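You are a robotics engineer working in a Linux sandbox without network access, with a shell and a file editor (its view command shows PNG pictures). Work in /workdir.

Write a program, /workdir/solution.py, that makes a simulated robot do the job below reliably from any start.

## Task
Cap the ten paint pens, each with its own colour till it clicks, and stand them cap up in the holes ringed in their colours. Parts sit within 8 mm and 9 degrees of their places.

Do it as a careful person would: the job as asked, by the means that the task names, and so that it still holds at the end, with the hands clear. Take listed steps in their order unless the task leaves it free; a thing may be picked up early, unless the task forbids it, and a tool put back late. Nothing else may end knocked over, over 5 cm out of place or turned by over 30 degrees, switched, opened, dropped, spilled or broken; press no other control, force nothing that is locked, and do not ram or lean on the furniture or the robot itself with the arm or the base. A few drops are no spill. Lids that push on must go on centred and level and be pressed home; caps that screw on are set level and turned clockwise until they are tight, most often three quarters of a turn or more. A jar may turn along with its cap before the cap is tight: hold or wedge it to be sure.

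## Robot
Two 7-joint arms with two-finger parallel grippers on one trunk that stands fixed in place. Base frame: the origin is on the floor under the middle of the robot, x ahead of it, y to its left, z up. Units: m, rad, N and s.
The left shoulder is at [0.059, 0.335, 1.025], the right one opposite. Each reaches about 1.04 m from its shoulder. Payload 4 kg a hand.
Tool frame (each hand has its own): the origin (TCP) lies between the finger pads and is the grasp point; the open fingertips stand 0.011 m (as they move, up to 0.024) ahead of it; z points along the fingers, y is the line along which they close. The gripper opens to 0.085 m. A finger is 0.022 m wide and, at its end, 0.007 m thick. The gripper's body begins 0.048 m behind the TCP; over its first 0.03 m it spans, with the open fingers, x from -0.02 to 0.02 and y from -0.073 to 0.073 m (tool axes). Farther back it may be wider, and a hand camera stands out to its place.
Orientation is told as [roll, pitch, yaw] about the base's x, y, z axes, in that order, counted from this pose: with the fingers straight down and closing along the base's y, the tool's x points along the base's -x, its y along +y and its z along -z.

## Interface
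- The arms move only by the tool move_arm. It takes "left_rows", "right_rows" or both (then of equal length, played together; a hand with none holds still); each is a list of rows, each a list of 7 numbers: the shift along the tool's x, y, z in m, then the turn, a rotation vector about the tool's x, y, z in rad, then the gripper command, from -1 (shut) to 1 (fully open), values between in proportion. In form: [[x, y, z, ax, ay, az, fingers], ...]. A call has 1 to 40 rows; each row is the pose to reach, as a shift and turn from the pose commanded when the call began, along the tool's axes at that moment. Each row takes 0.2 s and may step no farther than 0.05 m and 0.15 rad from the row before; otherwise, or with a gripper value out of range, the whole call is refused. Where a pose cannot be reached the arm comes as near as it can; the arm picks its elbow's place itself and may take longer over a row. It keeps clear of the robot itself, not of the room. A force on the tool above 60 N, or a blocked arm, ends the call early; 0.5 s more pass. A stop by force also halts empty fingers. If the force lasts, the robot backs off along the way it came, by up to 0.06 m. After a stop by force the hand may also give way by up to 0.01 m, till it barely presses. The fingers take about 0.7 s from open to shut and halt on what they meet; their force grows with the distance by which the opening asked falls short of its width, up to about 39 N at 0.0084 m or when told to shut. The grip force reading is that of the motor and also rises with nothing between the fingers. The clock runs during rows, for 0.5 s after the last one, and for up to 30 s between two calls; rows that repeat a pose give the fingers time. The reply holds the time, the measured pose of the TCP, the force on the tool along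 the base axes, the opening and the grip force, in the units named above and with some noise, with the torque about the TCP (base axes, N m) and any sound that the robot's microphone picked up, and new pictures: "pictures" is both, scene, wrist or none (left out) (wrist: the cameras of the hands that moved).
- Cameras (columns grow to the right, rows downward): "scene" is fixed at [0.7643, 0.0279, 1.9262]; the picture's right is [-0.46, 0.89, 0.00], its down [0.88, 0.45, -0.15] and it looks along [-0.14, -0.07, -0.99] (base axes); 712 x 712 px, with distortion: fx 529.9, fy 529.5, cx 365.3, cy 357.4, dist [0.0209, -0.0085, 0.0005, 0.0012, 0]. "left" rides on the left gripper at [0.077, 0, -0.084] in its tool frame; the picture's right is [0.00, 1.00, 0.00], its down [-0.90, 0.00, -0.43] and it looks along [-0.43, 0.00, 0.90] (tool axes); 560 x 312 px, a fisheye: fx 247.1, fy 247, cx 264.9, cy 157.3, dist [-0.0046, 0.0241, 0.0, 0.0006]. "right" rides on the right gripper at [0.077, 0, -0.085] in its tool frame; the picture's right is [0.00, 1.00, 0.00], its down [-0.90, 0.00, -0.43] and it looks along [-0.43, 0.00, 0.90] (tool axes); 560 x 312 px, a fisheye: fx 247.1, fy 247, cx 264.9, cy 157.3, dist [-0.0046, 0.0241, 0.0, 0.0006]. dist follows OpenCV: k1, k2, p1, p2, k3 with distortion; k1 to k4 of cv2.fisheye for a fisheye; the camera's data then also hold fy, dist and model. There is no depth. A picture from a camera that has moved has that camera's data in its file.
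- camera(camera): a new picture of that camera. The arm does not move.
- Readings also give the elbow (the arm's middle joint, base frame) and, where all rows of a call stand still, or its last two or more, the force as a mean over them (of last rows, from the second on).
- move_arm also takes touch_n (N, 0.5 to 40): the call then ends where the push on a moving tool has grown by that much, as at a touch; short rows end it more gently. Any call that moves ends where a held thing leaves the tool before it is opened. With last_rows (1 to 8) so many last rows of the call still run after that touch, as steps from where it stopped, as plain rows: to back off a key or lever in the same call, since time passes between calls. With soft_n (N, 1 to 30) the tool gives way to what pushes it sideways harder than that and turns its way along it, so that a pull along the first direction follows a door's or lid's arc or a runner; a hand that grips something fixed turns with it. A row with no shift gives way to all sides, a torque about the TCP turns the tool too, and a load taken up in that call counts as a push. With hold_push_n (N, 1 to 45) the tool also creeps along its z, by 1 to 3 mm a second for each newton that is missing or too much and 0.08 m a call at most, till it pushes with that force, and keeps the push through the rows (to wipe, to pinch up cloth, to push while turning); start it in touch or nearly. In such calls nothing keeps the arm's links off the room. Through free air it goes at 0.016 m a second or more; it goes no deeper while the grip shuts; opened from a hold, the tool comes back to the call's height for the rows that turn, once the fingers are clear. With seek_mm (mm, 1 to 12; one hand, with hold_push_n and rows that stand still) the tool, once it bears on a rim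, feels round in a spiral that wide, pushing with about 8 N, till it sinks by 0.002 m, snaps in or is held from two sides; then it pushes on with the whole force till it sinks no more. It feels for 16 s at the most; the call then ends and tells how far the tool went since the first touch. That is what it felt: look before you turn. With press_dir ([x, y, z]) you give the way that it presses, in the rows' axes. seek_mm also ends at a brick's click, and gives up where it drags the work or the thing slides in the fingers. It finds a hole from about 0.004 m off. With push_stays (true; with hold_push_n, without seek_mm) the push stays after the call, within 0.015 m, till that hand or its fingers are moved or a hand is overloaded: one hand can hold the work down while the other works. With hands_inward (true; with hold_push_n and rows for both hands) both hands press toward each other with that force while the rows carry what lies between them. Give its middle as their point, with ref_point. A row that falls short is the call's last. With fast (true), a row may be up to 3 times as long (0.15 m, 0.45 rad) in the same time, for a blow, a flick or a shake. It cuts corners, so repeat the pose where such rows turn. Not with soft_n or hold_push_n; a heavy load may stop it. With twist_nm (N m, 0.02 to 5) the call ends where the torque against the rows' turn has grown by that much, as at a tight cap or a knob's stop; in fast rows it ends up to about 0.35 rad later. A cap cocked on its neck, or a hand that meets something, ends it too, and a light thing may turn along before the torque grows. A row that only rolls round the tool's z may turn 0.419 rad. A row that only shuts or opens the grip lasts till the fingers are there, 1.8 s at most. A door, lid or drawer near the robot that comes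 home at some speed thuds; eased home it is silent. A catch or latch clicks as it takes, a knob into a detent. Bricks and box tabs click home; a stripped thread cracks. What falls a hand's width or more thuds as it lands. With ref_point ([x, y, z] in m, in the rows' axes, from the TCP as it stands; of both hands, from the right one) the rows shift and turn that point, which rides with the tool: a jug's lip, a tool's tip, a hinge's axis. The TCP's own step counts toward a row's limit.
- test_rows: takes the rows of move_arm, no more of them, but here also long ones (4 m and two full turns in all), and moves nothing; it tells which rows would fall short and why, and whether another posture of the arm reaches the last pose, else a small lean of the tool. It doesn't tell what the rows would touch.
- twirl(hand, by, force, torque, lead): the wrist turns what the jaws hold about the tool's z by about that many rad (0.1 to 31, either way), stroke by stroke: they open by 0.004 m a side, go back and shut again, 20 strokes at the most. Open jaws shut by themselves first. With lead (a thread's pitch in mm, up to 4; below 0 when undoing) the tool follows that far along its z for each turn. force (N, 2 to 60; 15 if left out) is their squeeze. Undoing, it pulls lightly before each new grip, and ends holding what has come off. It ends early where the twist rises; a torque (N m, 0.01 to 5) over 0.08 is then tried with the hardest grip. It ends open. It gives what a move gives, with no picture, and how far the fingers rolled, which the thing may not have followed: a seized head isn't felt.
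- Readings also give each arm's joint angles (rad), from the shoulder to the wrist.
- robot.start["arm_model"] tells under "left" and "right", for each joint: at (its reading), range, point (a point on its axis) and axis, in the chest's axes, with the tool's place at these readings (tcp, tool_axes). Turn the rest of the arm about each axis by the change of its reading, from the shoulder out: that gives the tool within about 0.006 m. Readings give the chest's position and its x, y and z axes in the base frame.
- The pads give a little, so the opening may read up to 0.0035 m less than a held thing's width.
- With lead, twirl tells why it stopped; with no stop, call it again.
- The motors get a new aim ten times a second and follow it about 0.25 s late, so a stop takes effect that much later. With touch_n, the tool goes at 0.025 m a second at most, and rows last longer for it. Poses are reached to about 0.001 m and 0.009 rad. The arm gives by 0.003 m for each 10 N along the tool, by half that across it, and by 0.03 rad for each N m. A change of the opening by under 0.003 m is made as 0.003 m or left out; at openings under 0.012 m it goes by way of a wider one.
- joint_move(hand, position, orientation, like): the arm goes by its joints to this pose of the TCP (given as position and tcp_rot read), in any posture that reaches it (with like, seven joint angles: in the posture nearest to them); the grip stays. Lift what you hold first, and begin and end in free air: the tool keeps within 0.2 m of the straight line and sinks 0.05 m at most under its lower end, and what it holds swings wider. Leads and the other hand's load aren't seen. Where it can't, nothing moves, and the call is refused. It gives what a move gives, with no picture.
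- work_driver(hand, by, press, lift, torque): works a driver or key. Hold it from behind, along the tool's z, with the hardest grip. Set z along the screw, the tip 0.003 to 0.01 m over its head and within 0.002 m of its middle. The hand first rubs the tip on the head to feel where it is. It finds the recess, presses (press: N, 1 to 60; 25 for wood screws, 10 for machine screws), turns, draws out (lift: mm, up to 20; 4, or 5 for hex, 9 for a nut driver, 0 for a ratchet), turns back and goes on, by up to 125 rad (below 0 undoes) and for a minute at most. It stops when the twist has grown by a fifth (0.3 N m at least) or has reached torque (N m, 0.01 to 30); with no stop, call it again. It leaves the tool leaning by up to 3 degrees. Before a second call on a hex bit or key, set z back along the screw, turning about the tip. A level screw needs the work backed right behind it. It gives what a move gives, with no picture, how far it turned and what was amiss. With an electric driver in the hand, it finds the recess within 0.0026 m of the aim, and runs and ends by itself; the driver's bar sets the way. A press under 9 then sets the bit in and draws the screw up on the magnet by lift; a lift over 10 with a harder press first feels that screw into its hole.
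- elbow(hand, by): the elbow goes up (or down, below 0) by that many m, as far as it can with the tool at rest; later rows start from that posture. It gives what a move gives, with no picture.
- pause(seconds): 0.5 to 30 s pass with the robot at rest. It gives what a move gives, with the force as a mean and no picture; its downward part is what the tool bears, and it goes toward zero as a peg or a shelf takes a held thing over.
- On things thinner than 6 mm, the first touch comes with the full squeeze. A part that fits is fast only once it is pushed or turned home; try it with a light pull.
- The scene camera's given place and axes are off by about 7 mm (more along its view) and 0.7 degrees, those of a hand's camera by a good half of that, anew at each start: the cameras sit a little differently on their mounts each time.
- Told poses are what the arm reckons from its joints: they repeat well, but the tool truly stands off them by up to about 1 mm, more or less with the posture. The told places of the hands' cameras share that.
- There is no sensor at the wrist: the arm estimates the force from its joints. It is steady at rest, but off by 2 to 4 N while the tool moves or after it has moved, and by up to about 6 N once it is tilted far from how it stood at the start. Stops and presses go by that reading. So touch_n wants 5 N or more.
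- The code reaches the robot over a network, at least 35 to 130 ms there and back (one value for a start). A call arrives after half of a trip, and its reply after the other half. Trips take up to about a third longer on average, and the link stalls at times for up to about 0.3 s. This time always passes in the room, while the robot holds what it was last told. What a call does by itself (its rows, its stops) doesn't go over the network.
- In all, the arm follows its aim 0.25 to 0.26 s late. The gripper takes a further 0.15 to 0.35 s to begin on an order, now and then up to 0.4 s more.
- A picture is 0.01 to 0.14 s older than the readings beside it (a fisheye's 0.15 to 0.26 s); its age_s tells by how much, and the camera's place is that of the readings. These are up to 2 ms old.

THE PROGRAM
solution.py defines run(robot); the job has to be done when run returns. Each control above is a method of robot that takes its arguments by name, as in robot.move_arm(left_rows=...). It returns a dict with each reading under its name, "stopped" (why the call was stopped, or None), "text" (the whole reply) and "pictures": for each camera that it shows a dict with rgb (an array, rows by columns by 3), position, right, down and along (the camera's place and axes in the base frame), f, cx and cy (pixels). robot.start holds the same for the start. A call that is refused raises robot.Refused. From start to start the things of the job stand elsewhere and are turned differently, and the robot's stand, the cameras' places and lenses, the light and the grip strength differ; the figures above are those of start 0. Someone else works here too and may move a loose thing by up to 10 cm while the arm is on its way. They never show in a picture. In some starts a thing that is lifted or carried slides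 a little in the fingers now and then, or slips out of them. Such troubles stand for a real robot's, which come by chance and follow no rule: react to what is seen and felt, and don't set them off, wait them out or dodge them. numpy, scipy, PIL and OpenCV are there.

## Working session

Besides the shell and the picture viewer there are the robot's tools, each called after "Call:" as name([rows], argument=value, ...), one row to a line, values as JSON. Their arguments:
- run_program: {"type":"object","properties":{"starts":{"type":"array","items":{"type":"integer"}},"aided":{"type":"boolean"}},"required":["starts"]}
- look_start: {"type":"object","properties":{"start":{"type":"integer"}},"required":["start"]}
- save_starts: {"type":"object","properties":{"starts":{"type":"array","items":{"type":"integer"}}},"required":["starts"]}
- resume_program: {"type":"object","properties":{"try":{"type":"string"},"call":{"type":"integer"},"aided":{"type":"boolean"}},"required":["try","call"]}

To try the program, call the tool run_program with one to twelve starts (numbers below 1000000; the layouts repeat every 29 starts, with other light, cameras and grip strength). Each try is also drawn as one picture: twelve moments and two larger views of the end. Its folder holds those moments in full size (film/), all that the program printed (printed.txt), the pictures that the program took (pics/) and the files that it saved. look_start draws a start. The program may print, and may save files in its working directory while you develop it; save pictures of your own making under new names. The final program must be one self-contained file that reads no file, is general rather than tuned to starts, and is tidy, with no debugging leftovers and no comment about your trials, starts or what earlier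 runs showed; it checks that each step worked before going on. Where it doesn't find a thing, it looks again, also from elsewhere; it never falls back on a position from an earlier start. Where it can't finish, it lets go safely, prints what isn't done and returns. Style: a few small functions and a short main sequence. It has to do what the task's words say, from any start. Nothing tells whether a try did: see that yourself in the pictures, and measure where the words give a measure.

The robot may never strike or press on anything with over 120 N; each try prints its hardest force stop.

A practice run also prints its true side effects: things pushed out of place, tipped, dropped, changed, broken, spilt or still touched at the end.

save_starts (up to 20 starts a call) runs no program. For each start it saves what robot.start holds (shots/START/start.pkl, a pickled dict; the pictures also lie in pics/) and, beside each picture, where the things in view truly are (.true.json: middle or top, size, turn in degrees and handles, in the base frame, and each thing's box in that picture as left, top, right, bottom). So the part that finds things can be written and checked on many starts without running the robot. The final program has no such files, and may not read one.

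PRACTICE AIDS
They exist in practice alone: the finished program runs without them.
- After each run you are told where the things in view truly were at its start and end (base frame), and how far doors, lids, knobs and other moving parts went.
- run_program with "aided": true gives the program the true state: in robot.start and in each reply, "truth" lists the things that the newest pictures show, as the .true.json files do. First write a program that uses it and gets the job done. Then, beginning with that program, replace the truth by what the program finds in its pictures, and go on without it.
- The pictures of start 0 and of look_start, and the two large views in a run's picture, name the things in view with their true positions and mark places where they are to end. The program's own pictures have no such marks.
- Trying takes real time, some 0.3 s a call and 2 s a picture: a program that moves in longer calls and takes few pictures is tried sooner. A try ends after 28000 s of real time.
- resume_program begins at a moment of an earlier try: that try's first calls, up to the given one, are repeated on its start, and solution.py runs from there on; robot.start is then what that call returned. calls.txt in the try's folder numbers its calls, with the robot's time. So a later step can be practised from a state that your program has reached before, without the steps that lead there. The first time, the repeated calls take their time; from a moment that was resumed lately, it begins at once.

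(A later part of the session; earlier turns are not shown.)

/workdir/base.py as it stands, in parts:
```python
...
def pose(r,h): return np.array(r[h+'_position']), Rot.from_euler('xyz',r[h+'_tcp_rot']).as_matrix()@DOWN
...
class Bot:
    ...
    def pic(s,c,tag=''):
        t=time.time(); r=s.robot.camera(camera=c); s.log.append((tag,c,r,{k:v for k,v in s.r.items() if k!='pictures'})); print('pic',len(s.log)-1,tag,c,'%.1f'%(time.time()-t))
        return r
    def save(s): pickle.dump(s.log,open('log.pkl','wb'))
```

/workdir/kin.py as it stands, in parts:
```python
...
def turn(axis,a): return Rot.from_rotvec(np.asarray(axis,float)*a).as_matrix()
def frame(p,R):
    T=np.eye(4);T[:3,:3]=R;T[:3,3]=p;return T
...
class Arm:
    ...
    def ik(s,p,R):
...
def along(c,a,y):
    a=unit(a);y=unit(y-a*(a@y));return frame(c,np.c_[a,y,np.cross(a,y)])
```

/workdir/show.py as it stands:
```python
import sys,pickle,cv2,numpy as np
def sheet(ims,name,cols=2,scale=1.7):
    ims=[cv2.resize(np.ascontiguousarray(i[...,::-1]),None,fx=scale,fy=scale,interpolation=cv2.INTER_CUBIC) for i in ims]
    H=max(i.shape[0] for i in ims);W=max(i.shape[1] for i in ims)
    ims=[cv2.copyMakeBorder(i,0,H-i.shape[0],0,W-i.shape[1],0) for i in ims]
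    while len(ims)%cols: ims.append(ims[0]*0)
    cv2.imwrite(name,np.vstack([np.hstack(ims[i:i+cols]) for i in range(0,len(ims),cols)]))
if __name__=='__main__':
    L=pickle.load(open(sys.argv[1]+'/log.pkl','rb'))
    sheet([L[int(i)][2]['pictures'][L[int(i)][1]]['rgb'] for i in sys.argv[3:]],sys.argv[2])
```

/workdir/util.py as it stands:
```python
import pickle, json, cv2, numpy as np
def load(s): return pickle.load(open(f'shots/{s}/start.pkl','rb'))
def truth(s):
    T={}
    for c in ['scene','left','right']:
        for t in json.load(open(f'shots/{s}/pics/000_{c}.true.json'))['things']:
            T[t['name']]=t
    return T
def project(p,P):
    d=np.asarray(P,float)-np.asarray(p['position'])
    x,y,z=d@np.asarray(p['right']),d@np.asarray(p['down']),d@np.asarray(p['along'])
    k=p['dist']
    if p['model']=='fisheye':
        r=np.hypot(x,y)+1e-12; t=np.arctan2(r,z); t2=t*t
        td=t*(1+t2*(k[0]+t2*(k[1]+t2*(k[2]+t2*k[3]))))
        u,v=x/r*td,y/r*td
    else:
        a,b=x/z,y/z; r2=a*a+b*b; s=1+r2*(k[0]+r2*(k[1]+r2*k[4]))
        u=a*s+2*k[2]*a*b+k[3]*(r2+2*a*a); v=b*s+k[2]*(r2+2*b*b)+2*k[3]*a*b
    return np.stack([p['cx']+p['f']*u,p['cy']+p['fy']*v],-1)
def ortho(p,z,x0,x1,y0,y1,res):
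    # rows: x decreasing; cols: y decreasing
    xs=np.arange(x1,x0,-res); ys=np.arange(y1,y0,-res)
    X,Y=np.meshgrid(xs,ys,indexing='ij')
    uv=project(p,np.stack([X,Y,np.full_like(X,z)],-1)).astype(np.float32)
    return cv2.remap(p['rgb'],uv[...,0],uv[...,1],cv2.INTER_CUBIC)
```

View /workdir/v/a.png

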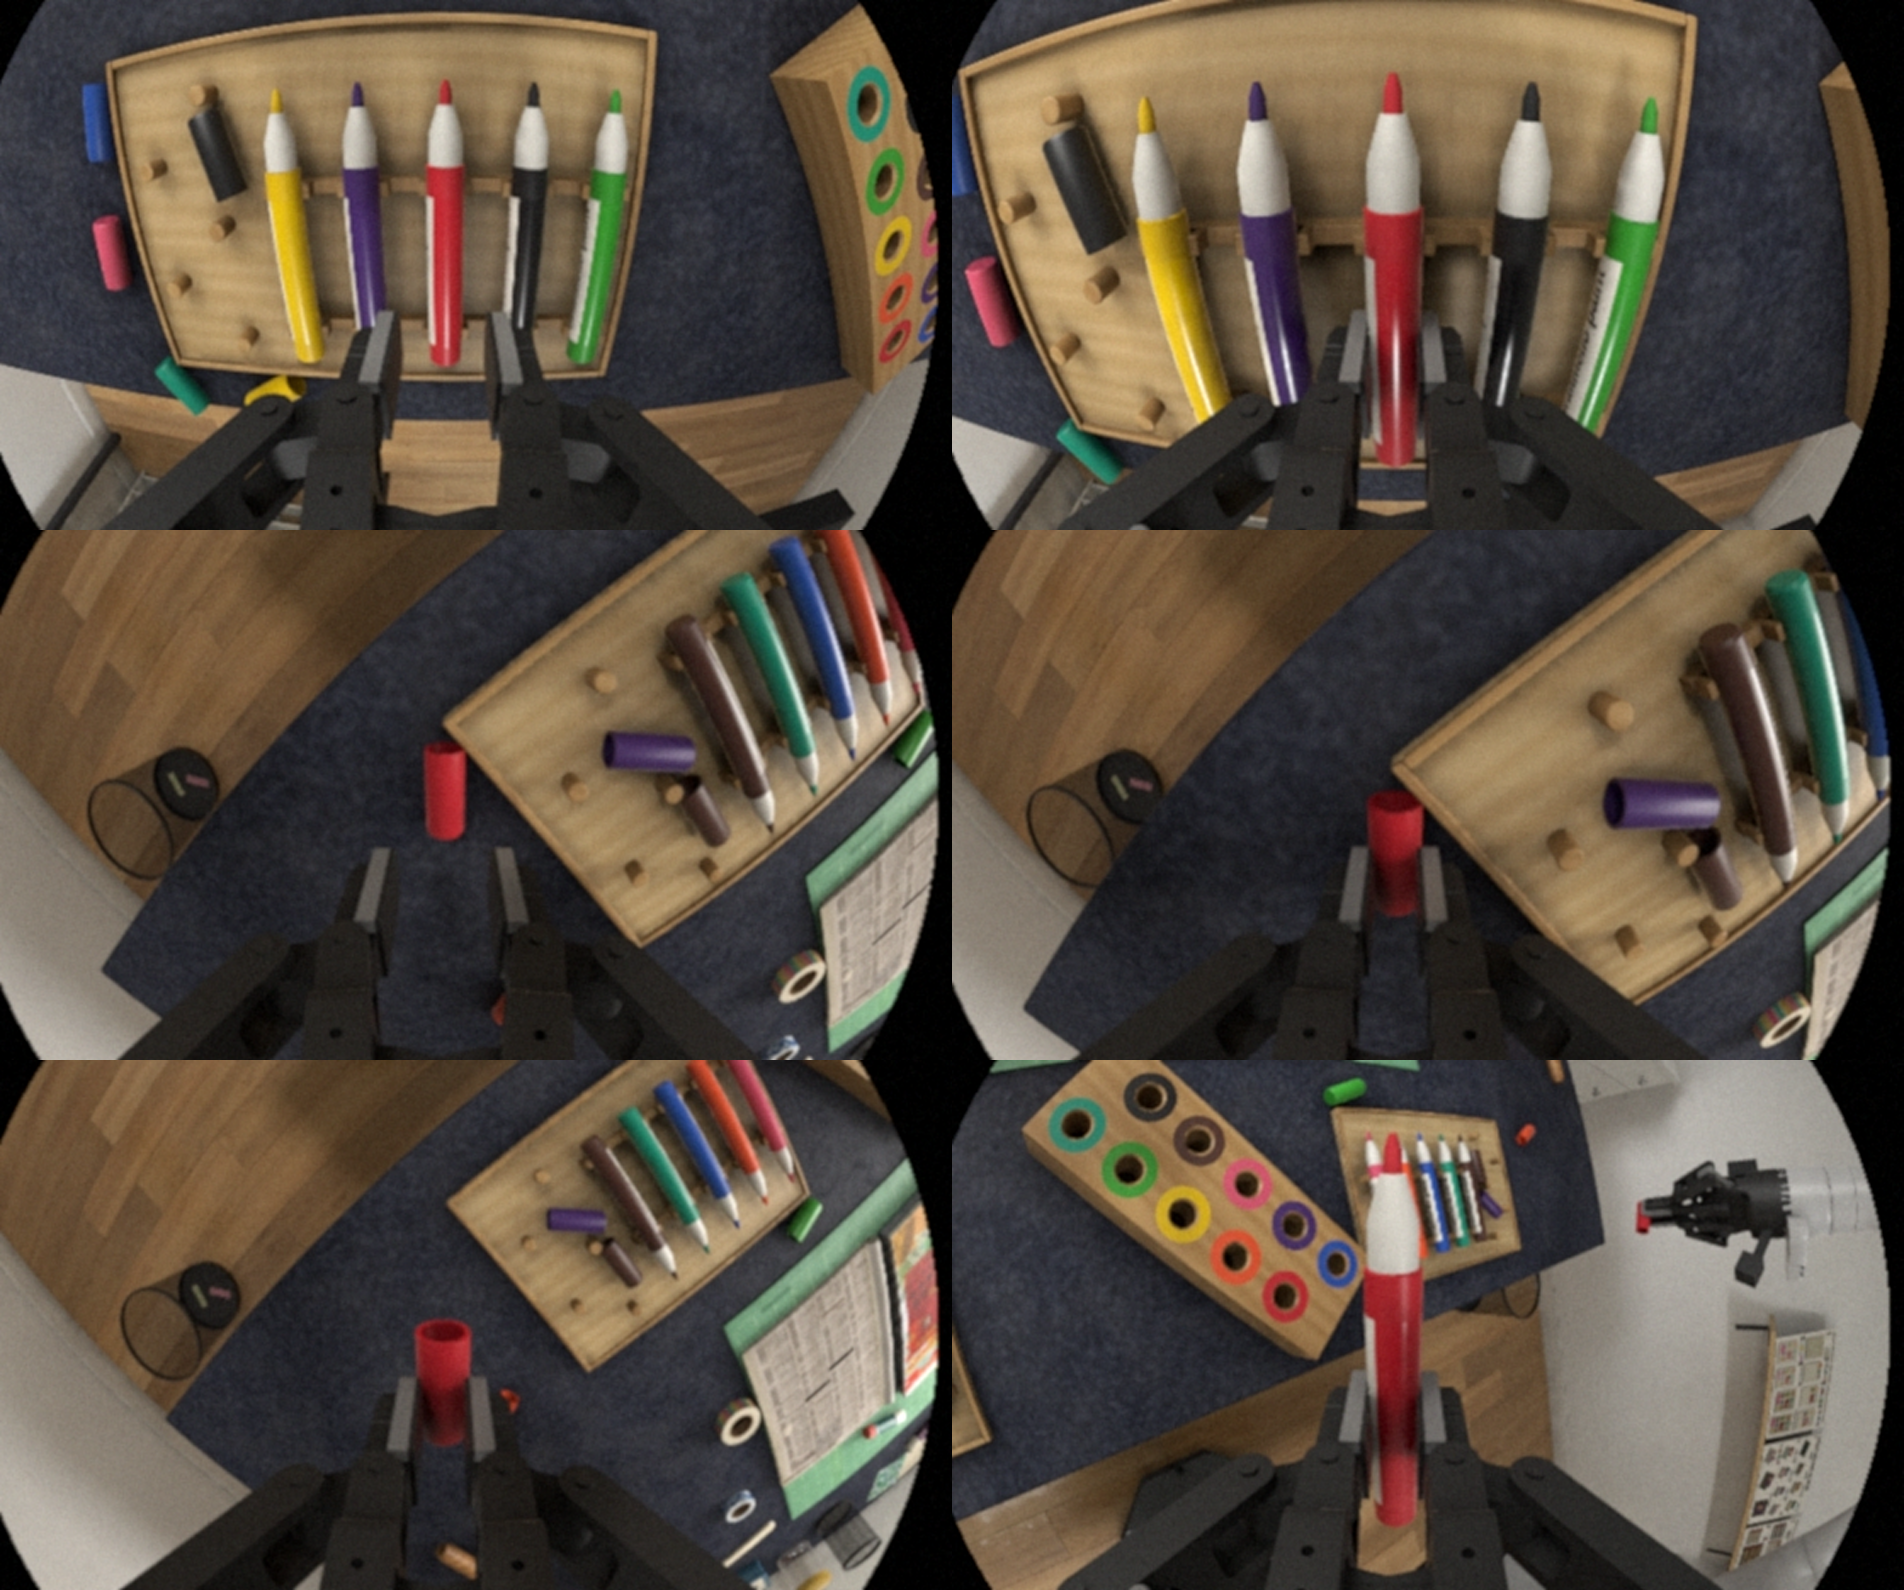

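```bash
cd /workdir; cat > t4.py <<'E'
from util import *
exec(open('base.py').read()); exec(open('kin.py').read())
np.set_printoptions(suppress=True,precision=2,linewidth=150)
d=load(0); arms={h:Arm(d['arm_model'][h],np.array(d['chest position'])) for h in('left','right')}
inv=np.linalg.inv
def sh(x=0,y=0,z=0): return frame([x,y,z],np.eye(3))
def rt(ax,a): return frame([0,0,0],turn(ax,a))
for az in (-90,-60,-30,0,30,60):
  for el in (0,20):
    a,e=np.radians([az,el])
    M=along([0.60,0,0.98],[np.cos(e)*np.cos(a),np.cos(e)*np.sin(a),np.sin(e)],np.array([np.sin(a),-np.cos(a),0]))
    PM=M@rt([1,0,0],-np.pi/4)@sh(-.017,0,-.011)
    CA=M@rt([1,0,0],np.pi/4)@sh(0.07,0,-.018)
    CB=CA@rt([0,0,1],np.pi)
    print(az,el,*[(n,*[np.round(v,2) for v in arms[h].ik(X[:3,3],X[:3,:3])]) for n,h,X in(('P','left',PM),('A','right',CA),('B','right',CB))])
L=pickle.load(open('runs/005_start0/log.pkl','rb'))
for t,c,r,s in L:
    if c=='scene': continue
    p=r['pictures'][c]
    pts=np.array([[.62,.1,.76],[.66,.12,.76],[.66,-.47,.76],[.66,.47,.76],[.66,.37,.766],[.66,-.38,.766]])
    o=[]
    for uv in project(p,pts):
        u,v=uv.astype(int)
        o.append(p['rgb'][v-3:v+4,u-3:u+4].mean((0,1)).round().astype(int).tolist() if 40<u<500 and 5<v<200 else None)
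    print(c,o, p['rgb'].mean().round())
E
python3 t4.py | sed 's/array//g; s/np.float64//g'
```

```text
-90 0 ('P', ([ 0.29,  1.3 ,  0.8 , -0.07, -1.14,  2.61,  1.09]), (0.19)) ('A', ([ 1.28,  0.48,  0.81,  1.89,  0.38,  0.26, -2.55]), (0.0)) ('B', ([ 0.64,  0.4 , -0.07,  1.87,  1.2 ,  0.54, -0.1 ]), (0.0))
-90 20 ('P', ([ 0.23,  1.37,  0.42, -0.07, -1.07,  2.46,  1.12]), (0.13)) ('A', ([ 1.1 ,  0.51,  0.39,  1.67,  0.85,  0.77, -2.78]), (0.0)) ('B', ([ 0.77,  0.5 , -0.09,  1.66,  1.09,  0.95,  0.2 ]), (0.0))
-60 0 ('P', ([ 0.25,  1.35,  0.11, -0.06, -0.81,  2.32,  0.45]), (0.08)) ('A', ([ 0.25,  0.41, -0.19,  1.86, -0.2 ,  0.1 , -1.24]), (0.0)) ('B', ([ 0.24,  0.41, -0.19,  1.86, -0.19,  0.1 ,  1.89]), (0.0))
-60 20 ('P', ([ 0.17,  1.18, -0.11,  0.39, -0.68,  1.94,  0.82]), (0.0)) ('A', ([ 0.74,  0.38,  0.2 ,  1.87,  1.12,  0.24, -2.5 ]), (0.0)) ('B', ([ 0.58,  0.38, -0.02,  1.86,  1.26,  0.32,  0.53]), (0.0))
-30 0 ('P', ([ 0.16,  0.96, -0.1 ,  0.82, -0.66,  1.63,  0.35]), (0.0)) ('A', ([ 0.11,  0.58, -0.13,  1.56, -0.9 ,  0.64, -0.08]), (0.0)) ('B', ([-0.24,  0.69, -0.73,  1.54, -0.23,  0.47,  2.57]), (0.0))
-30 20 ('P', ([ 0.09,  0.78, -0.11,  1.24, -0.82,  1.27,  0.81]), (0.0)) ('A', ([ 0.13,  0.46, -0.27,  1.75, -0.87,  0.23,  0.08]), (0.0)) ('B', ([-0.1 ,  0.52, -0.61,  1.74, -0.02,  0.16,  2.46]), (0.0))
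0 0 ('P', ([ 0.13,  0.66, -0.11,  1.41, -0.83,  1.05,  0.21]), (0.0)) ('A', ([ 0.11,  0.86, -0.11,  1.01, -0.74,  1.22,  0.07]), (0.0)) ('B', ([-0.16,  1.  , -0.87,  0.99, -0.05,  1.08,  2.86]), (0.0))
0 20 ('P', ([ 0.14,  0.54, -0.13,  1.72, -1.11,  0.7 ,  0.74]), (0.0)) ('A', ([ 0.11,  0.65, -0.13,  1.38, -0.9 ,  0.85,  0.48]), (0.0)) ('B', ([ 0.21,  0.65,  0.05,  1.38, -1.02,  0.92, -2.6 ]), (0.0))
30 0 ('P', ([ 0.21,  0.47, -0.17,  1.77, -1.02,  0.48, -0.03]), (0.0)) ('A', ([ 0.22,  1.38, -0.08, -0.14, -0.73,  2.02, -0.01]), (0.05)) ('B', ([ 0.21,  1.37,  0.11, -0.13, -0.93,  2.01,  3.12]), (0.04))
30 20 ('P', ([ 0.16,  0.45, -0.43,  1.94,  0.01, -0.04, -0.86]), (0.0)) ('A', ([ 0.15,  0.96, -0.12,  0.75, -0.75,  1.45,  0.56]), (0.0)) ('B', ([ 0.18,  0.96, -0.01,  0.76, -0.84,  1.48, -2.56]), (0.0))
60 0 ('P', ([ 0.67,  0.41,  0.09,  1.87,  0.21,  0.08, -1.84]), (0.0)) ('A', ([ 0.28,  1.38,  0.17, -0.11, -0.84,  2.3 ,  0.42]), (0.16)) ('B', ([ 0.28,  1.37,  0.21, -0.1 , -0.89,  2.3 , -2.72]), (0.16))
60 20 ('P', ([ 1.23,  0.52,  0.64,  1.87,  0.86,  0.16, -2.48]), (0.0)) ('A', ([ 0.25,  1.36, -0.03, -0.1 , -0.82,  2.13,  0.57]), (0.09)) ('B', ([ 0.25,  1.36, -0.03, -0.1 , -0.81,  2.13, -2.57]), (0.09))
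left [[42, 44, 52], [53, 53, 61], None, [48, 48, 56], [188, 158, 112], None] 74.0
right [None, None, [47, 46, 53], None, None, [114, 93, 69]] 72.0
left [None, None, None, [55, 56, 65], [185, 156, 113], None] 74.0
right [None, None, [48, 48, 55], None, None, [106, 87, 64]] 63.0
left [None, None, None, None, None, None] 71.0
right [None, None, None, None, None, [123, 102, 75]] 76.0
left [None, None, None, None, [181, 151, 103], None] 85.0
right [[45, 45, 52], [56, 56, 61], None, None, None, None] 80.0
left [None, [46, 48, 55], None, None, [176, 148, 102], None] 75.0
right [None, None, None, None, None, None] 87.0
left [[43, 45, 53], [52, 53, 60], None, [115, 66, 80], [173, 144, 99], None] 75.0
right [[50, 50, 58], [55, 55, 61], [45, 45, 50], None, None, [138, 111, 77]] 79.0
left [[46, 47, 56], [55, 56, 63], None, None, [179, 149, 103], None] 79.0
right [[51, 51, 59], [56, 57, 63], [44, 44, 50], None, None, [141, 114, 78]] 81.0
right [[44, 44, 49], [51, 51, 57], None, [114, 54, 59], [167, 136, 69], None] 101.0
right [[46, 46, 51], [54, 54, 60], None, [96, 47, 50], [179, 146, 72], None] 105.0
right [[43, 44, 48], [52, 52, 57], None, [46, 26, 25], [171, 140, 69], None] 100.0
```

```bash
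cd /workdir; cat > exp.py <<'E'
inv=np.linalg.inv
def sh(x=0,y=0,z=0): return frame([x,y,z],np.eye(3))
def rt(ax,a): return frame([0,0,0],turn(ax,a))
np.set_printoptions(suppress=True,precision=3,linewidth=150)
class B2(Bot):
    def __init__(s,robot,model):
        super().__init__(robot)
        s.arms={h:Arm(model[h],np.array([0,0,1.0248])) for h in('left','right')}
    def here(s,h): return frame(*pose(s.r,h))
    def mv(s,h,X,**kw):
        A=s.here(h); q,e=s.arms[h].ik(X[:3,3],X[:3,:3]); q0=s.r[h+'_joint angles']
        D=inv(A)@X; z=D[:3,2]; ax=np.cross([0,0,1],z); sw=ax/(np.linalg.norm(ax)+1e-12)*np.arccos(np.clip(z[2],-1,1))
        Tw=turn(sw,-1)@D[:3,:3]; tw=np.arctan2(Tw[1,0],Tw[0,0])
        want=(q[6]-q0[6])*(1 if h=='left' else -1)
        if not kw.pop('near',False): tw+=2*np.pi*np.round((want-tw)/(2*np.pi))
        n=int(max(1,np.ceil(np.linalg.norm(D[:3,3])/kw.pop('step',.048)),np.ceil(np.hypot(np.linalg.norm(sw),tw)/.145)))
        rows=[[*(D[:3,3]*k/n),*Rot.from_matrix(turn(sw,k/n)@turn([0,0,1],tw*k/n)).as_rotvec(),s.g[h]] for k in range(1,n+1)]
        t=time.time();t0=s.r['time']
        s.r=s.robot.move_arm(**{h+'_rows':rows},**kw); E=inv(X)@s.here(h)
        print('mv',h,n,'tw %.2f real %.1f sim %.1f'%(tw,time.time()-t,s.r['time']-t0),s.r['stopped'],E[:3,3]*1e3,round(Rot.from_matrix(E[:3,:3]).magnitude(),3),'ik',q.round(2),'q',s.r[h+'_joint angles'],'F',s.r['left_contact_force'],s.r['right_contact_force'],{k:v for k,v in s.r.items() if 'sound' in k or 'hear' in k or 'click' in str(v) and k!='text'})
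    def tr(s,r,*names):
        for t in r['truth']:
            if t['name'] in names: print('   ',t)
E
python3 -c "
import pickle
print('MODEL=',pickle.load(open('shots/0/start.pkl','rb'))['arm_model'])" > model.py
cat base.py kin.py exp.py model.py > solution.py; cat >> solution.py <<'E'
def run(robot):
    print(robot.start.keys())
    b=B2(robot,MODEL) if 'time' in robot.start else None
    if b is None:
        robot.start=robot.pause(seconds=.5); b=B2(robot,MODEL)
    b.g={'left':-1,'right':-1}
    hp=sh(0.017,0,0.0141); hc=sh(0.005,0,0.0246)
    e=np.radians(25)
    M=along([0.60,0,0.98],[np.cos(e),0,np.sin(e)],np.array([0,-1.,0]))
    PM=M@rt([1,0,0],-np.pi/4)
    CM=M@rt([1,0,0],np.pi/4)@sh(0.053)@rt([0,0,1],np.pi)
    b.mv('left',PM@inv(hp))
    b.mv('right',CM@sh(-0.04)@inv(hc)); r=b.pic('left','meet'); b.tr(r,'red paint pen','red pen cap'); r=b.pic('right','meet');b.pic('scene')
    print(PM[:3,3],(CM@sh(-0.04))[:3,3])
    b.mv('right',CM@sh(-0.015)@inv(hc),touch_n=8,near=True);  b.pic('left','in'); b.pic('right','in')
    for k in range(-10,18,2):
        b.mv('right',CM@sh(k*.001)@inv(hc),near=True)
        if 'click' in b.r['text']: print(b.r['text'])
        if np.linalg.norm(b.r['right_contact_force'])>36: break
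    r=b.pic('left','home'); b.pic('right','home'); b.tr(r,'red paint pen','red pen cap')
    print(robot.test_rows(right_rows=[[0,0,0,0,0,0,-1],[0,0,-0.6,0,0,1,-1]]))
    b.save()
E
```

```text
(no output)
```

Call:
resume_program(try="006_start0", call=16, aided=true)

```text
start 0: the program ran to its end; ended at 53 s after 25 calls; force stops 0; side effects: pen red is still touched; pen red cap is still touched; picture: runs/007_start0/film.png
truly, at the start (base frame, m): pen stand middle [0.689, -0.026, 0.781], turned 40.0 degrees; red paint pen middle [0.673, 0.255, 0.781], turned -90.0 degrees; orange paint pen middle [0.673, -0.221, 0.781], turned -90.0 degrees; yellow paint pen middle [0.673, 0.323, 0.781], turned -90.0 degrees; green paint pen middle [0.673, 0.187, 0.781], turned -90.0 degrees; teal paint pen middle [0.673, -0.289, 0.781], turned -90.0 degrees; blue paint pen middle [0.673, -0.255, 0.781], turned -90.0 degrees; purple paint pen middle [0.673, 0.289, 0.781], turned -90.0 degrees; pink paint pen middle [0.673, -0.187, 0.781], turned -90.0 degrees; brown paint pen middle [0.673, -0.323, 0.781], turned -90.0 degrees; black paint pen middle [0.673, 0.221, 0.781], turned -90.0 degrees; red pen cap middle [0.609, -0.445, 0.768], turned 49.0 degrees; orange pen cap middle [0.75, -0.507, 0.768], turned 29.0 degrees; yellow pen cap middle [0.567, 0.359, 0.768], turned -147.0 degrees; green pen cap middle [0.783, -0.18, 0.768], turned -161.0 degrees; teal pen cap middle [0.565, 0.429, 0.768], turned 119.0 degrees
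truly, at the end (base frame, m): pen stand middle [0.689, -0.026, 0.781], turned 40.0 degrees; red paint pen middle [0.59, 0.001, 0.975], turned -111.0 degrees; orange paint pen middle [0.673, -0.221, 0.781], turned -90.0 degrees; yellow paint pen middle [0.673, 0.323, 0.781], turned -90.0 degrees; green paint pen middle [0.673, 0.187, 0.781], turned -90.0 degrees; teal paint pen middle [0.673, -0.289, 0.781], turned -90.0 degrees; blue paint pen middle [0.673, -0.255, 0.781], turned -90.0 degrees; purple paint pen middle [0.673, 0.29, 0.78], turned -90.0 degrees; pink paint pen middle [0.673, -0.187, 0.781], turned -90.0 degrees; brown paint pen middle [0.673, -0.323, 0.781], turned -90.0 degrees; black paint pen middle [0.673, 0.222, 0.78], turned -90.0 degrees; red pen cap middle [0.636, 0.0, 0.996], turned 160.0 degrees; orange pen cap middle [0.75, -0.507, 0.768], turned 29.0 degrees; yellow pen cap middle [0.567, 0.359, 0.768], turned -147.0 degrees; green pen cap middle [0.783, -0.18, 0.768], turned -161.0 degrees; teal pen cap middle [0.565, 0.429, 0.768], turned 119.0 degrees
 reaches the last pose from here; it does with the tool turned by [0.192, -0.157, -0.087] rad about the base axes)', 'truth': [{'name': 'pen stand', 'centre': [0.689, -0.026, 0.781], 'size': [0.256, 0.094, 0.042], 'yaw': 40.0, 'tilt': 0, 'foot_top_z': [0.76, 0.802]}, {'name': 'red paint pen', 'centre': [0.59, 0.001, 0.975], 'size': [0.015, 0.015, 0.128], 'yaw': -111.0, 'tilt': 67, 'foot_top_z': [0.941, 1.01]}, {'name': 'orange paint pen', 'centre': [0.673, -0.221, 0.781], 'size': [0.015, 0.015, 0.128], 'yaw': -90.0, 'tilt': 90, 'foot_top_z': [0.773, 0.788]}, {'name': 'yellow paint pen', 'centre': [0.673, 0.323, 0.781], 'size': [0.015, 0.015, 0.128], 'yaw': -90.0, 'tilt': 90, 'foot_top_z':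 [0.773, 0.788]}, {'name': 'green paint pen', 'centre': [0.673, 0.187, 0.781], 'size': [0.015, 0.015, 0.128], 'yaw': -90.0, 'tilt': 90, 'foot_top_z': [0.773, 0.788]}, {'name': 'teal paint pen', 'centre': [0.673, -0.289, 0.781], 'size': [0.015, 0.015, 0.128], 'yaw': -90.0, 'tilt': 90, 'foot_top_z': [0.773, 0.788]}, {'name': 'blue paint pen', 'centre': [0.673, -0.255, 0.781], 'size': [0.015, 0.015, 0.128], 'yaw': -90.0, 'tilt': 90, 'foot_top_z': [0.773, 0.788]}, {'name': 'purple paint pen', 'centre': [0.673, 0.29, 0.78], 'size': [0.015, 0.015, 0.128], 'yaw': -90.0, 'tilt': 90, 'foot_top_z': [0.772, 0.789]}, {'name': 'pink paint pen', 'centre': [0.673, -0.187, 0.781], 'size': [0.015, 0.015, 0.128], 'yaw': -90.0, 'tilt': 90, 'foot_top_z': [0.773, 0.788]}, {'name': 'brown paint pen', 'centre': [0.673, -0.323, 0.781], 'size': [0.015, 0.015, 0.128], 'yaw': -90.0, 'tilt': 90, 'foot_top_z': [0.773, 0.788]}, {'name': 'black paint pen', 'centre': [0.673, 0.222, 0.78], 'size': [0.015, 0.015, 0.128], 'yaw': -90.0, 'tilt': 90, 'foot_top_z': [0.772, 0.789]}, {'name': 'red pen cap', 'centre': [0.636, 0.0, 0.996], 'size': [0.017, 0.016, 0.04], 'yaw': 160.0, 'tilt': 64, 'foot_top_z': [0.979, 1.013]}, {'name': 'orange pen cap', 'centre': [0.75, -0.507, 0.768], 'size': [0.017, 0.016, 0.04], 'yaw': 29.0, 'tilt': 90, 'foot_top_z': [0.76, 0.776]}, {'name': 'yellow pen cap', 'centre': [0.567, 0.359, 0.768], 'size': [0.017, 0.016, 0.04], 'yaw': -147.0, 'tilt': 90, 'foot_top_z': [0.76, 0.776]}, {'name': 'green pen cap', 'centre': [0.783, -0.18, 0.768], 'size': [0.017, 0.016, 0.04], 'yaw': -161.0, 'tilt': 90, 'foot_top_z': [0.757, 0.779]}, {'name': 'teal pen cap', 'centre': [0.565, 0.429, 0.768], 'size': [0.017, 0.016, 0.04], 'yaw': 119.0, 'tilt': 90, 'foot_top_z': [0.757, 0.779]}], 'pictures': {}}
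```

```bash
cd /workdir; grep -v '^right_\|^left_\|^chest' runs/007_start0/printed.txt | cut -c1-700 ; python3 show.py runs/007_start0 v/a.png 0 1 3 4 5 6
```

```text
dict_keys(['stopped', 'text', 'time', 'left_position', 'left_tcp_rot', 'left_contact_force', 'left_torque', 'left_grip_width', 'left_grasp_force', 'left_joint angles', 'left_elbow', 'right_position', 'right_tcp_rot', 'right_contact_force', 'right_torque', 'right_grip_width', 'right_grasp_force', 'right_joint angles', 'right_elbow', 'chest position', 'chest axes', 'truth', 'pictures', 'arm_model'])
mv left 1 tw 0.10 real 2.8 sim 0.8 None [-0.136 -0.519 -0.372] 0.004 ik [ 0.14  0.52 -0.13  1.79 -1.25  0.64  0.93] q [0.01, 0.541, -0.316, 1.784, -1.148, 0.564, 0.874] F [4.0, 1.0, -1.2] [-0.9, 1.2, 0.8] {}
mv right 38 tw 5.38 real 22.4 sim 8.2 None [-1.608  0.404 -1.685] 0.004 ik [ 0.18  0.64  0.02  1.35 -1.01  0.88 -2.56] q [0.387, 0.648, 0.382, 1.365, -1.229, 1.033, -2.468] F [4.2, 2.1, 0.5] [1.1, 0.5, 4.9] {}
pic 0 meet left 5.8
    {'name': 'red paint pen', 'centre': [0.6, 0.003, 0.983], 'size': [0.015, 0.015, 0.128], 'yaw': -113.0, 'tilt': 65, 'foot_top_z': [0.946, 1.02]}
    {'name': 'red pen cap', 'centre': [0.685, 0.0, 1.021], 'size': [0.017, 0.016, 0.04], 'yaw': 162.0, 'tilt': 65, 'foot_top_z': [1.004, 1.038]}
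pic 1 meet right 1.8
pic 2  scene 1.8
[0.6  0.   0.98] [0.684 0.    1.019]
mv right 1 tw -0.00 real 4.8 sim 2.1 None [ 0.088  1.422 -0.015] 0.004 ik [ 0.16  0.6  -0.03  1.46 -1.03  0.82 -2.5 ] q [0.401, 0.611, 0.365, 1.471, -1.25, 0.99, -2.405] F [4.1, 2.1, -2.7] [2.3, 1.8, 4.1] {}
pic 3 in left 1.8
pic 4 in right 1.5
mv right 1 tw -0.00 real 2.4 sim 1.0 None [-1.674 -0.436 -0.42 ] 0.006 ik [ 0.16  0.59 -0.04  1.48 -1.04  0.81 -2.49] q [0.4, 0.606, 0.361, 1.491, -1.26, 0.981, -2.388] F [1.9, 0.4, -2.8] [3.5, 2.3, 7.3] {}
mv right 1 tw -0.00 real 2.0 sim 0.8 None [ 1.352  0.538 -0.263] 0.007 ik [ 0.15  0.59 -0.05  1.49 -1.04  0.8  -2.48] q [0.41, 0.599, 0.363, 1.503, -1.25, 0.97, -2.388] F [3.5, -0.1, -3.5] [2.0, 3.3, 7.8] {}
mv right 1 tw 0.00 real 2.0 sim 0.8 None [-0.388  0.312 -0.036] 0.002 ik [ 0.15  0.59 -0.05  1.5  -1.04  0.8  -2.48] q [0.407, 0.599, 0.36, 1.508, -1.258, 0.97, -2.379] F [3.2, 0.2, -4.6] [1.0, 3.5, 8.2] {}
mv right 1 tw 0.00 real 2.1 sim 0.8 None [-0.926  0.006  0.41 ] 0.004 ik [ 0.15  0.59 -0.05  1.5  -1.04  0.79 -2.47] q [0.407, 0.595, 0.358, 1.515, -1.262, 0.965, -2.372] F [2.4, 0.9, -5.2] [2.6, 2.9, 8.4] {}
mv right 1 tw 0.00 real 3.0 sim 0.8 None [ 1.314 -0.304  0.58 ] 0.006 ik [ 0.15  0.58 -0.06  1.51 -1.04  0.79 -2.47] q [0.408, 0.593, 0.358, 1.524, -1.26, 0.967, -2.377] F [4.0, -0.4, -5.7] [2.4, 1.4, 7.8] {}
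mv right 1 tw -0.00 real 1.7 sim 0.8 None [ 0.136 -0.443 -0.413] 0.006 ik [ 0.15  0.58 -0.06  1.52 -1.05  0.78 -2.47] q [0.408, 0.59, 0.358, 1.529, -1.26, 0.963, -2.374] F [3.2, -0.1, -3.7] [3.4, 3.0, 6.9] {}
mv right 1 tw -0.01 real 2.2 sim 0.7 None [-1.109 -0.655 -0.342] 0.006 ik [ 0.14  0.58 -0.07  1.53 -1.05  0.78 -2.46] q [0.401, 0.59, 0.351, 1.538, -1.274, 0.963, -2.347] F [1.5, -0.8, -3.3] [3.8, 2.5, 8.0] {}
mv right 1 tw 0.00 real 2.3 sim 0.8 None [-1.629 -0.698 -0.582] 0.008 ik [ 0.14  0.58 -0.07  1.54 -1.05  0.77 -2.46] q [0.41, 0.583, 0.354, 1.546, -1.267, 0.949, -2.354] F [0.3, 1.6, -3.2] [5.8, 3.1, 7.7] {}
mv right 1 tw 0.00 real 2.6 sim 0.9 None [-1.695 -0.805 -1.183] 0.003 ik [ 0.14  0.57 -0.08  1.54 -1.05  0.77 -2.45] q [0.407, 0.581, 0.351, 1.553, -1.274, 0.953, -2.347] F [-2.2, 1.1, -4.5] [7.7, 2.2, 7.6] {}
mv right 1 tw -0.00 real 2.3 sim 0.8 None [-1.508 -1.083 -1.187] 0.01 ik [ 0.14  0.57 -0.08  1.55 -1.06  0.76 -2.45] q [0.41, 0.576, 0.349, 1.569, -1.283, 0.937, -2.337] F [-4.2, 2.1, -5.4] [11.2, 1.0, 7.7] {}
mv right 1 tw -0.00 real 2.3 sim 0.8 None [-2.355 -0.903 -0.519] 0.002 ik [ 0.13  0.57 -0.09  1.56 -1.06  0.76 -2.44] q [0.405, 0.579, 0.347, 1.564, -1.276, 0.949, -2.339] F [-6.6, 3.2, -5.7] [13.1, -1.2, 10.4] {}
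mv right 1 tw -0.00 real 2.8 sim 0.8 None [-1.66  -0.85  -0.995] 0.005 ik [ 0.13  0.57 -0.09  1.57 -1.06  0.75 -2.44] q [0.408, 0.572, 0.346, 1.58, -1.283, 0.939, -2.33] F [-8.5, 4.2, -5.7] [15.1, -1.2, 10.4] {'heard': 'snap'}
mv right 1 tw -0.00 real 2.2 sim 0.8 None [-1.642 -1.085 -1.468] 0.009 ik [ 0.13  0.57 -0.1   1.57 -1.06  0.75 -2.43] q [0.412, 0.567, 0.347, 1.59, -1.285, 0.929, -2.325] F [-11.4, 4.3, -7.4] [17.9, -0.9, 9.9] {}
mv right 1 tw 0.00 real 2.1 sim 0.8 None [-2.126 -0.926 -1.061] 0.01 ik [ 0.13  0.56 -0.1   1.58 -1.06  0.74 -2.43] q [0.412, 0.565, 0.344, 1.597, -1.29, 0.925, -2.313] F [-13.9, 5.6, -7.9] [20.7, -2.4, 10.3] {}
pic 5 home left 1.6
pic 6 home right 1.5
    {'name': 'red paint pen', 'centre': [0.59, 0.001, 0.975], 'size': [0.015, 0.015, 0.128], 'yaw': -111.0, 'tilt': 67, 'foot_top_z': [0.941, 1.01]}
    {'name': 'red pen cap', 'centre': [0.636, 0.0, 0.996], 'size': [0.017, 0.016, 0.04], 'yaw': 160.0, 'tilt': 64, 'foot_top_z': [0.979, 1.013]}
{'stopped': None, 'text': 'right hand would fall short: row 2 (row 2: joint 6, 7 at its end (1 is at the shoulder); short by 0.199 m and 0.332 rad; no clear posture reaches the last pose from here; it does with the tool turned by [0.192, -0.157, -0.087] rad about the base axes)', 'right hand would fall short': 'row 2 (row 2: joint 6, 7 at its end (1 is at the shoulder); short by 0.199 m and 0.332 rad; no clear posture reaches the last pose from here; it does with the tool turned by [0.192, -0.157, -0.087] rad about the base axes)', 'truth': [{'name': 'pen stand', 'centre': [0.689, -0.026, 0.781], 'size': [0.256, 0.094, 0.042], 'yaw': 40.0, 'tilt': 0, 'foot_top_z': [0.76, 0.802]}, {'name': 'r
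```

View /workdir/v/a.png

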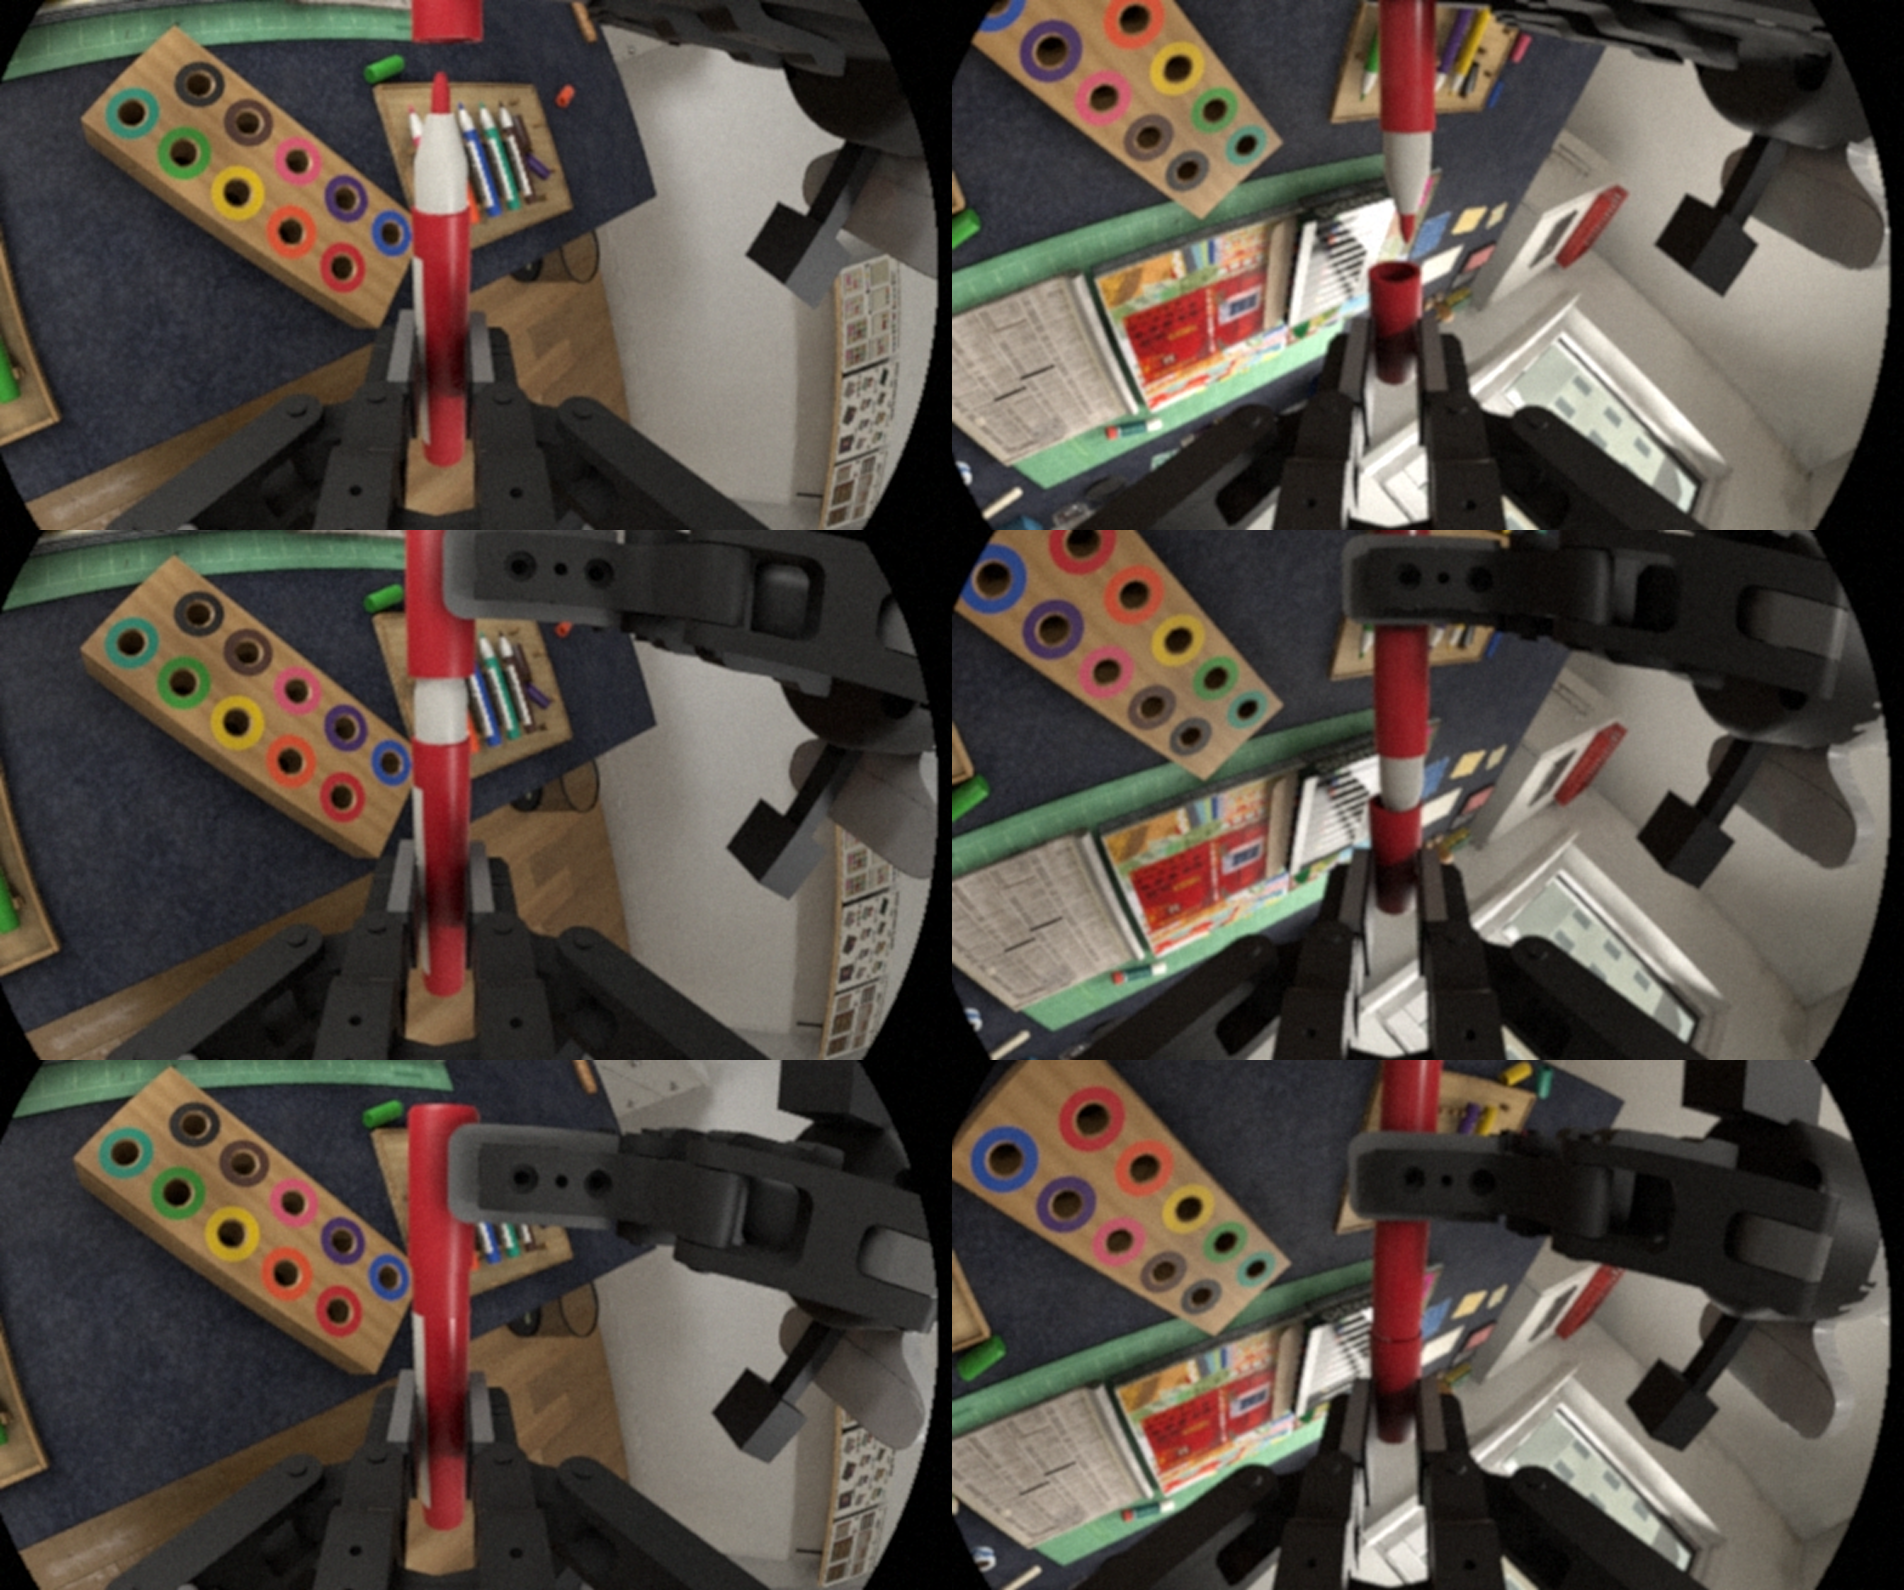

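```bash
cd /workdir; cat > exp2.py <<'E'
SIDE={'left':1,'right':-1}
def aim(target,dist,az,tilt,twist):
    az,tilt,twist=np.radians([az,tilt,twist])
    R=turn([0,0,1],az)@turn([0,1,0],-tilt)@np.diag([1.,-1,-1])@turn([0,0,1],twist)
    return frame(np.array(target)-dist*R[:,2],R)
class B3(B2):
    def mv2(s,hold=1,**G):
        P={};n=1
        for h,X in G.items():
            A=s.here(h); q,e=s.arms[h].ik(X[:3,3],X[:3,:3]); q0=s.r[h+'_joint angles']
            D=inv(A)@X; z=D[:3,2]; ax=np.cross([0,0,1],z); sw=ax/(np.linalg.norm(ax)+1e-12)*np.arccos(np.clip(z[2],-1,1))
            Tw=turn(sw,-1)@D[:3,:3]; tw=np.arctan2(Tw[1,0],Tw[0,0])
            tw+=2*np.pi*np.round(((q[6]-q0[6])*SIDE[h]-tw)/(2*np.pi))
            n=int(max(n,np.ceil(np.linalg.norm(D[:3,3])/.048),np.ceil(np.hypot(np.linalg.norm(sw),tw)/.145))); P[h]=D,sw,tw,q
        rows={h+'_rows':[[*(D[:3,3]*k/n),*Rot.from_matrix(turn(sw,k/n)@turn([0,0,1],tw*k/n)).as_rotvec(),s.g[h]] for k in [*range(1,n+1)]+[n]*hold] for h,(D,sw,tw,q) in P.items()}
        t=time.time();t0=s.r['time']; s.r=s.robot.move_arm(**rows)
        print('mv2',n,'real %.1f sim %.1f'%(time.time()-t,s.r['time']-t0),s.r['stopped'])
        for h,X in G.items():
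            E=inv(X)@s.here(h); print('    ',h,(E[:3,3]*1e3).round(1),round(Rot.from_matrix(E[:3,:3]).magnitude(),3),P[h][3].round(2),s.r[h+'_joint angles'])
E
cat base.py kin.py exp.py exp2.py > solution.py; cat >> solution.py <<'E'
def run(robot):
    print(time.time())
    b=B3(robot,robot.start['arm_model']); T={t['name']:t for t in robot.start['truth']}
    b.g={'left':-0.3,'right':-0.3}
    S=np.array(T['pen stand']['centre'])+[0,0,.02]
    def both(tag): b.pic('left',tag); b.pic('right',tag)
    for tw,tilt in ((170,35),(70,42),(-30,32)):
        b.mv2(**{h:aim(S,0.19,-70*s,tilt,(tw-50)*s) for h,s in SIDE.items()}); both('calib')
    C={'left':np.array(T['red paint pen']['centre'])+[0,.07,0],'right':np.array(T['blue paint pen']['centre'])-[0,.07,0]}
    b.mv2(**{h:aim(C[h],0.2,0,20,0) for h,s in SIDE.items()}); both('survey'); b.pic('scene','survey')
    b.mv2(**{h:aim(C[h]+[.06,.06*s,0],0.07,0,25,0) for h,s in SIDE.items()}); both('close')
    b.mv2(**{h:aim(C[h]+[-.09,.04*s,0],0.07,0,0,30*s) for h,s in SIDE.items()}); both('close')
    b.save(); print(time.time())
E
```

```text
(no output)
```

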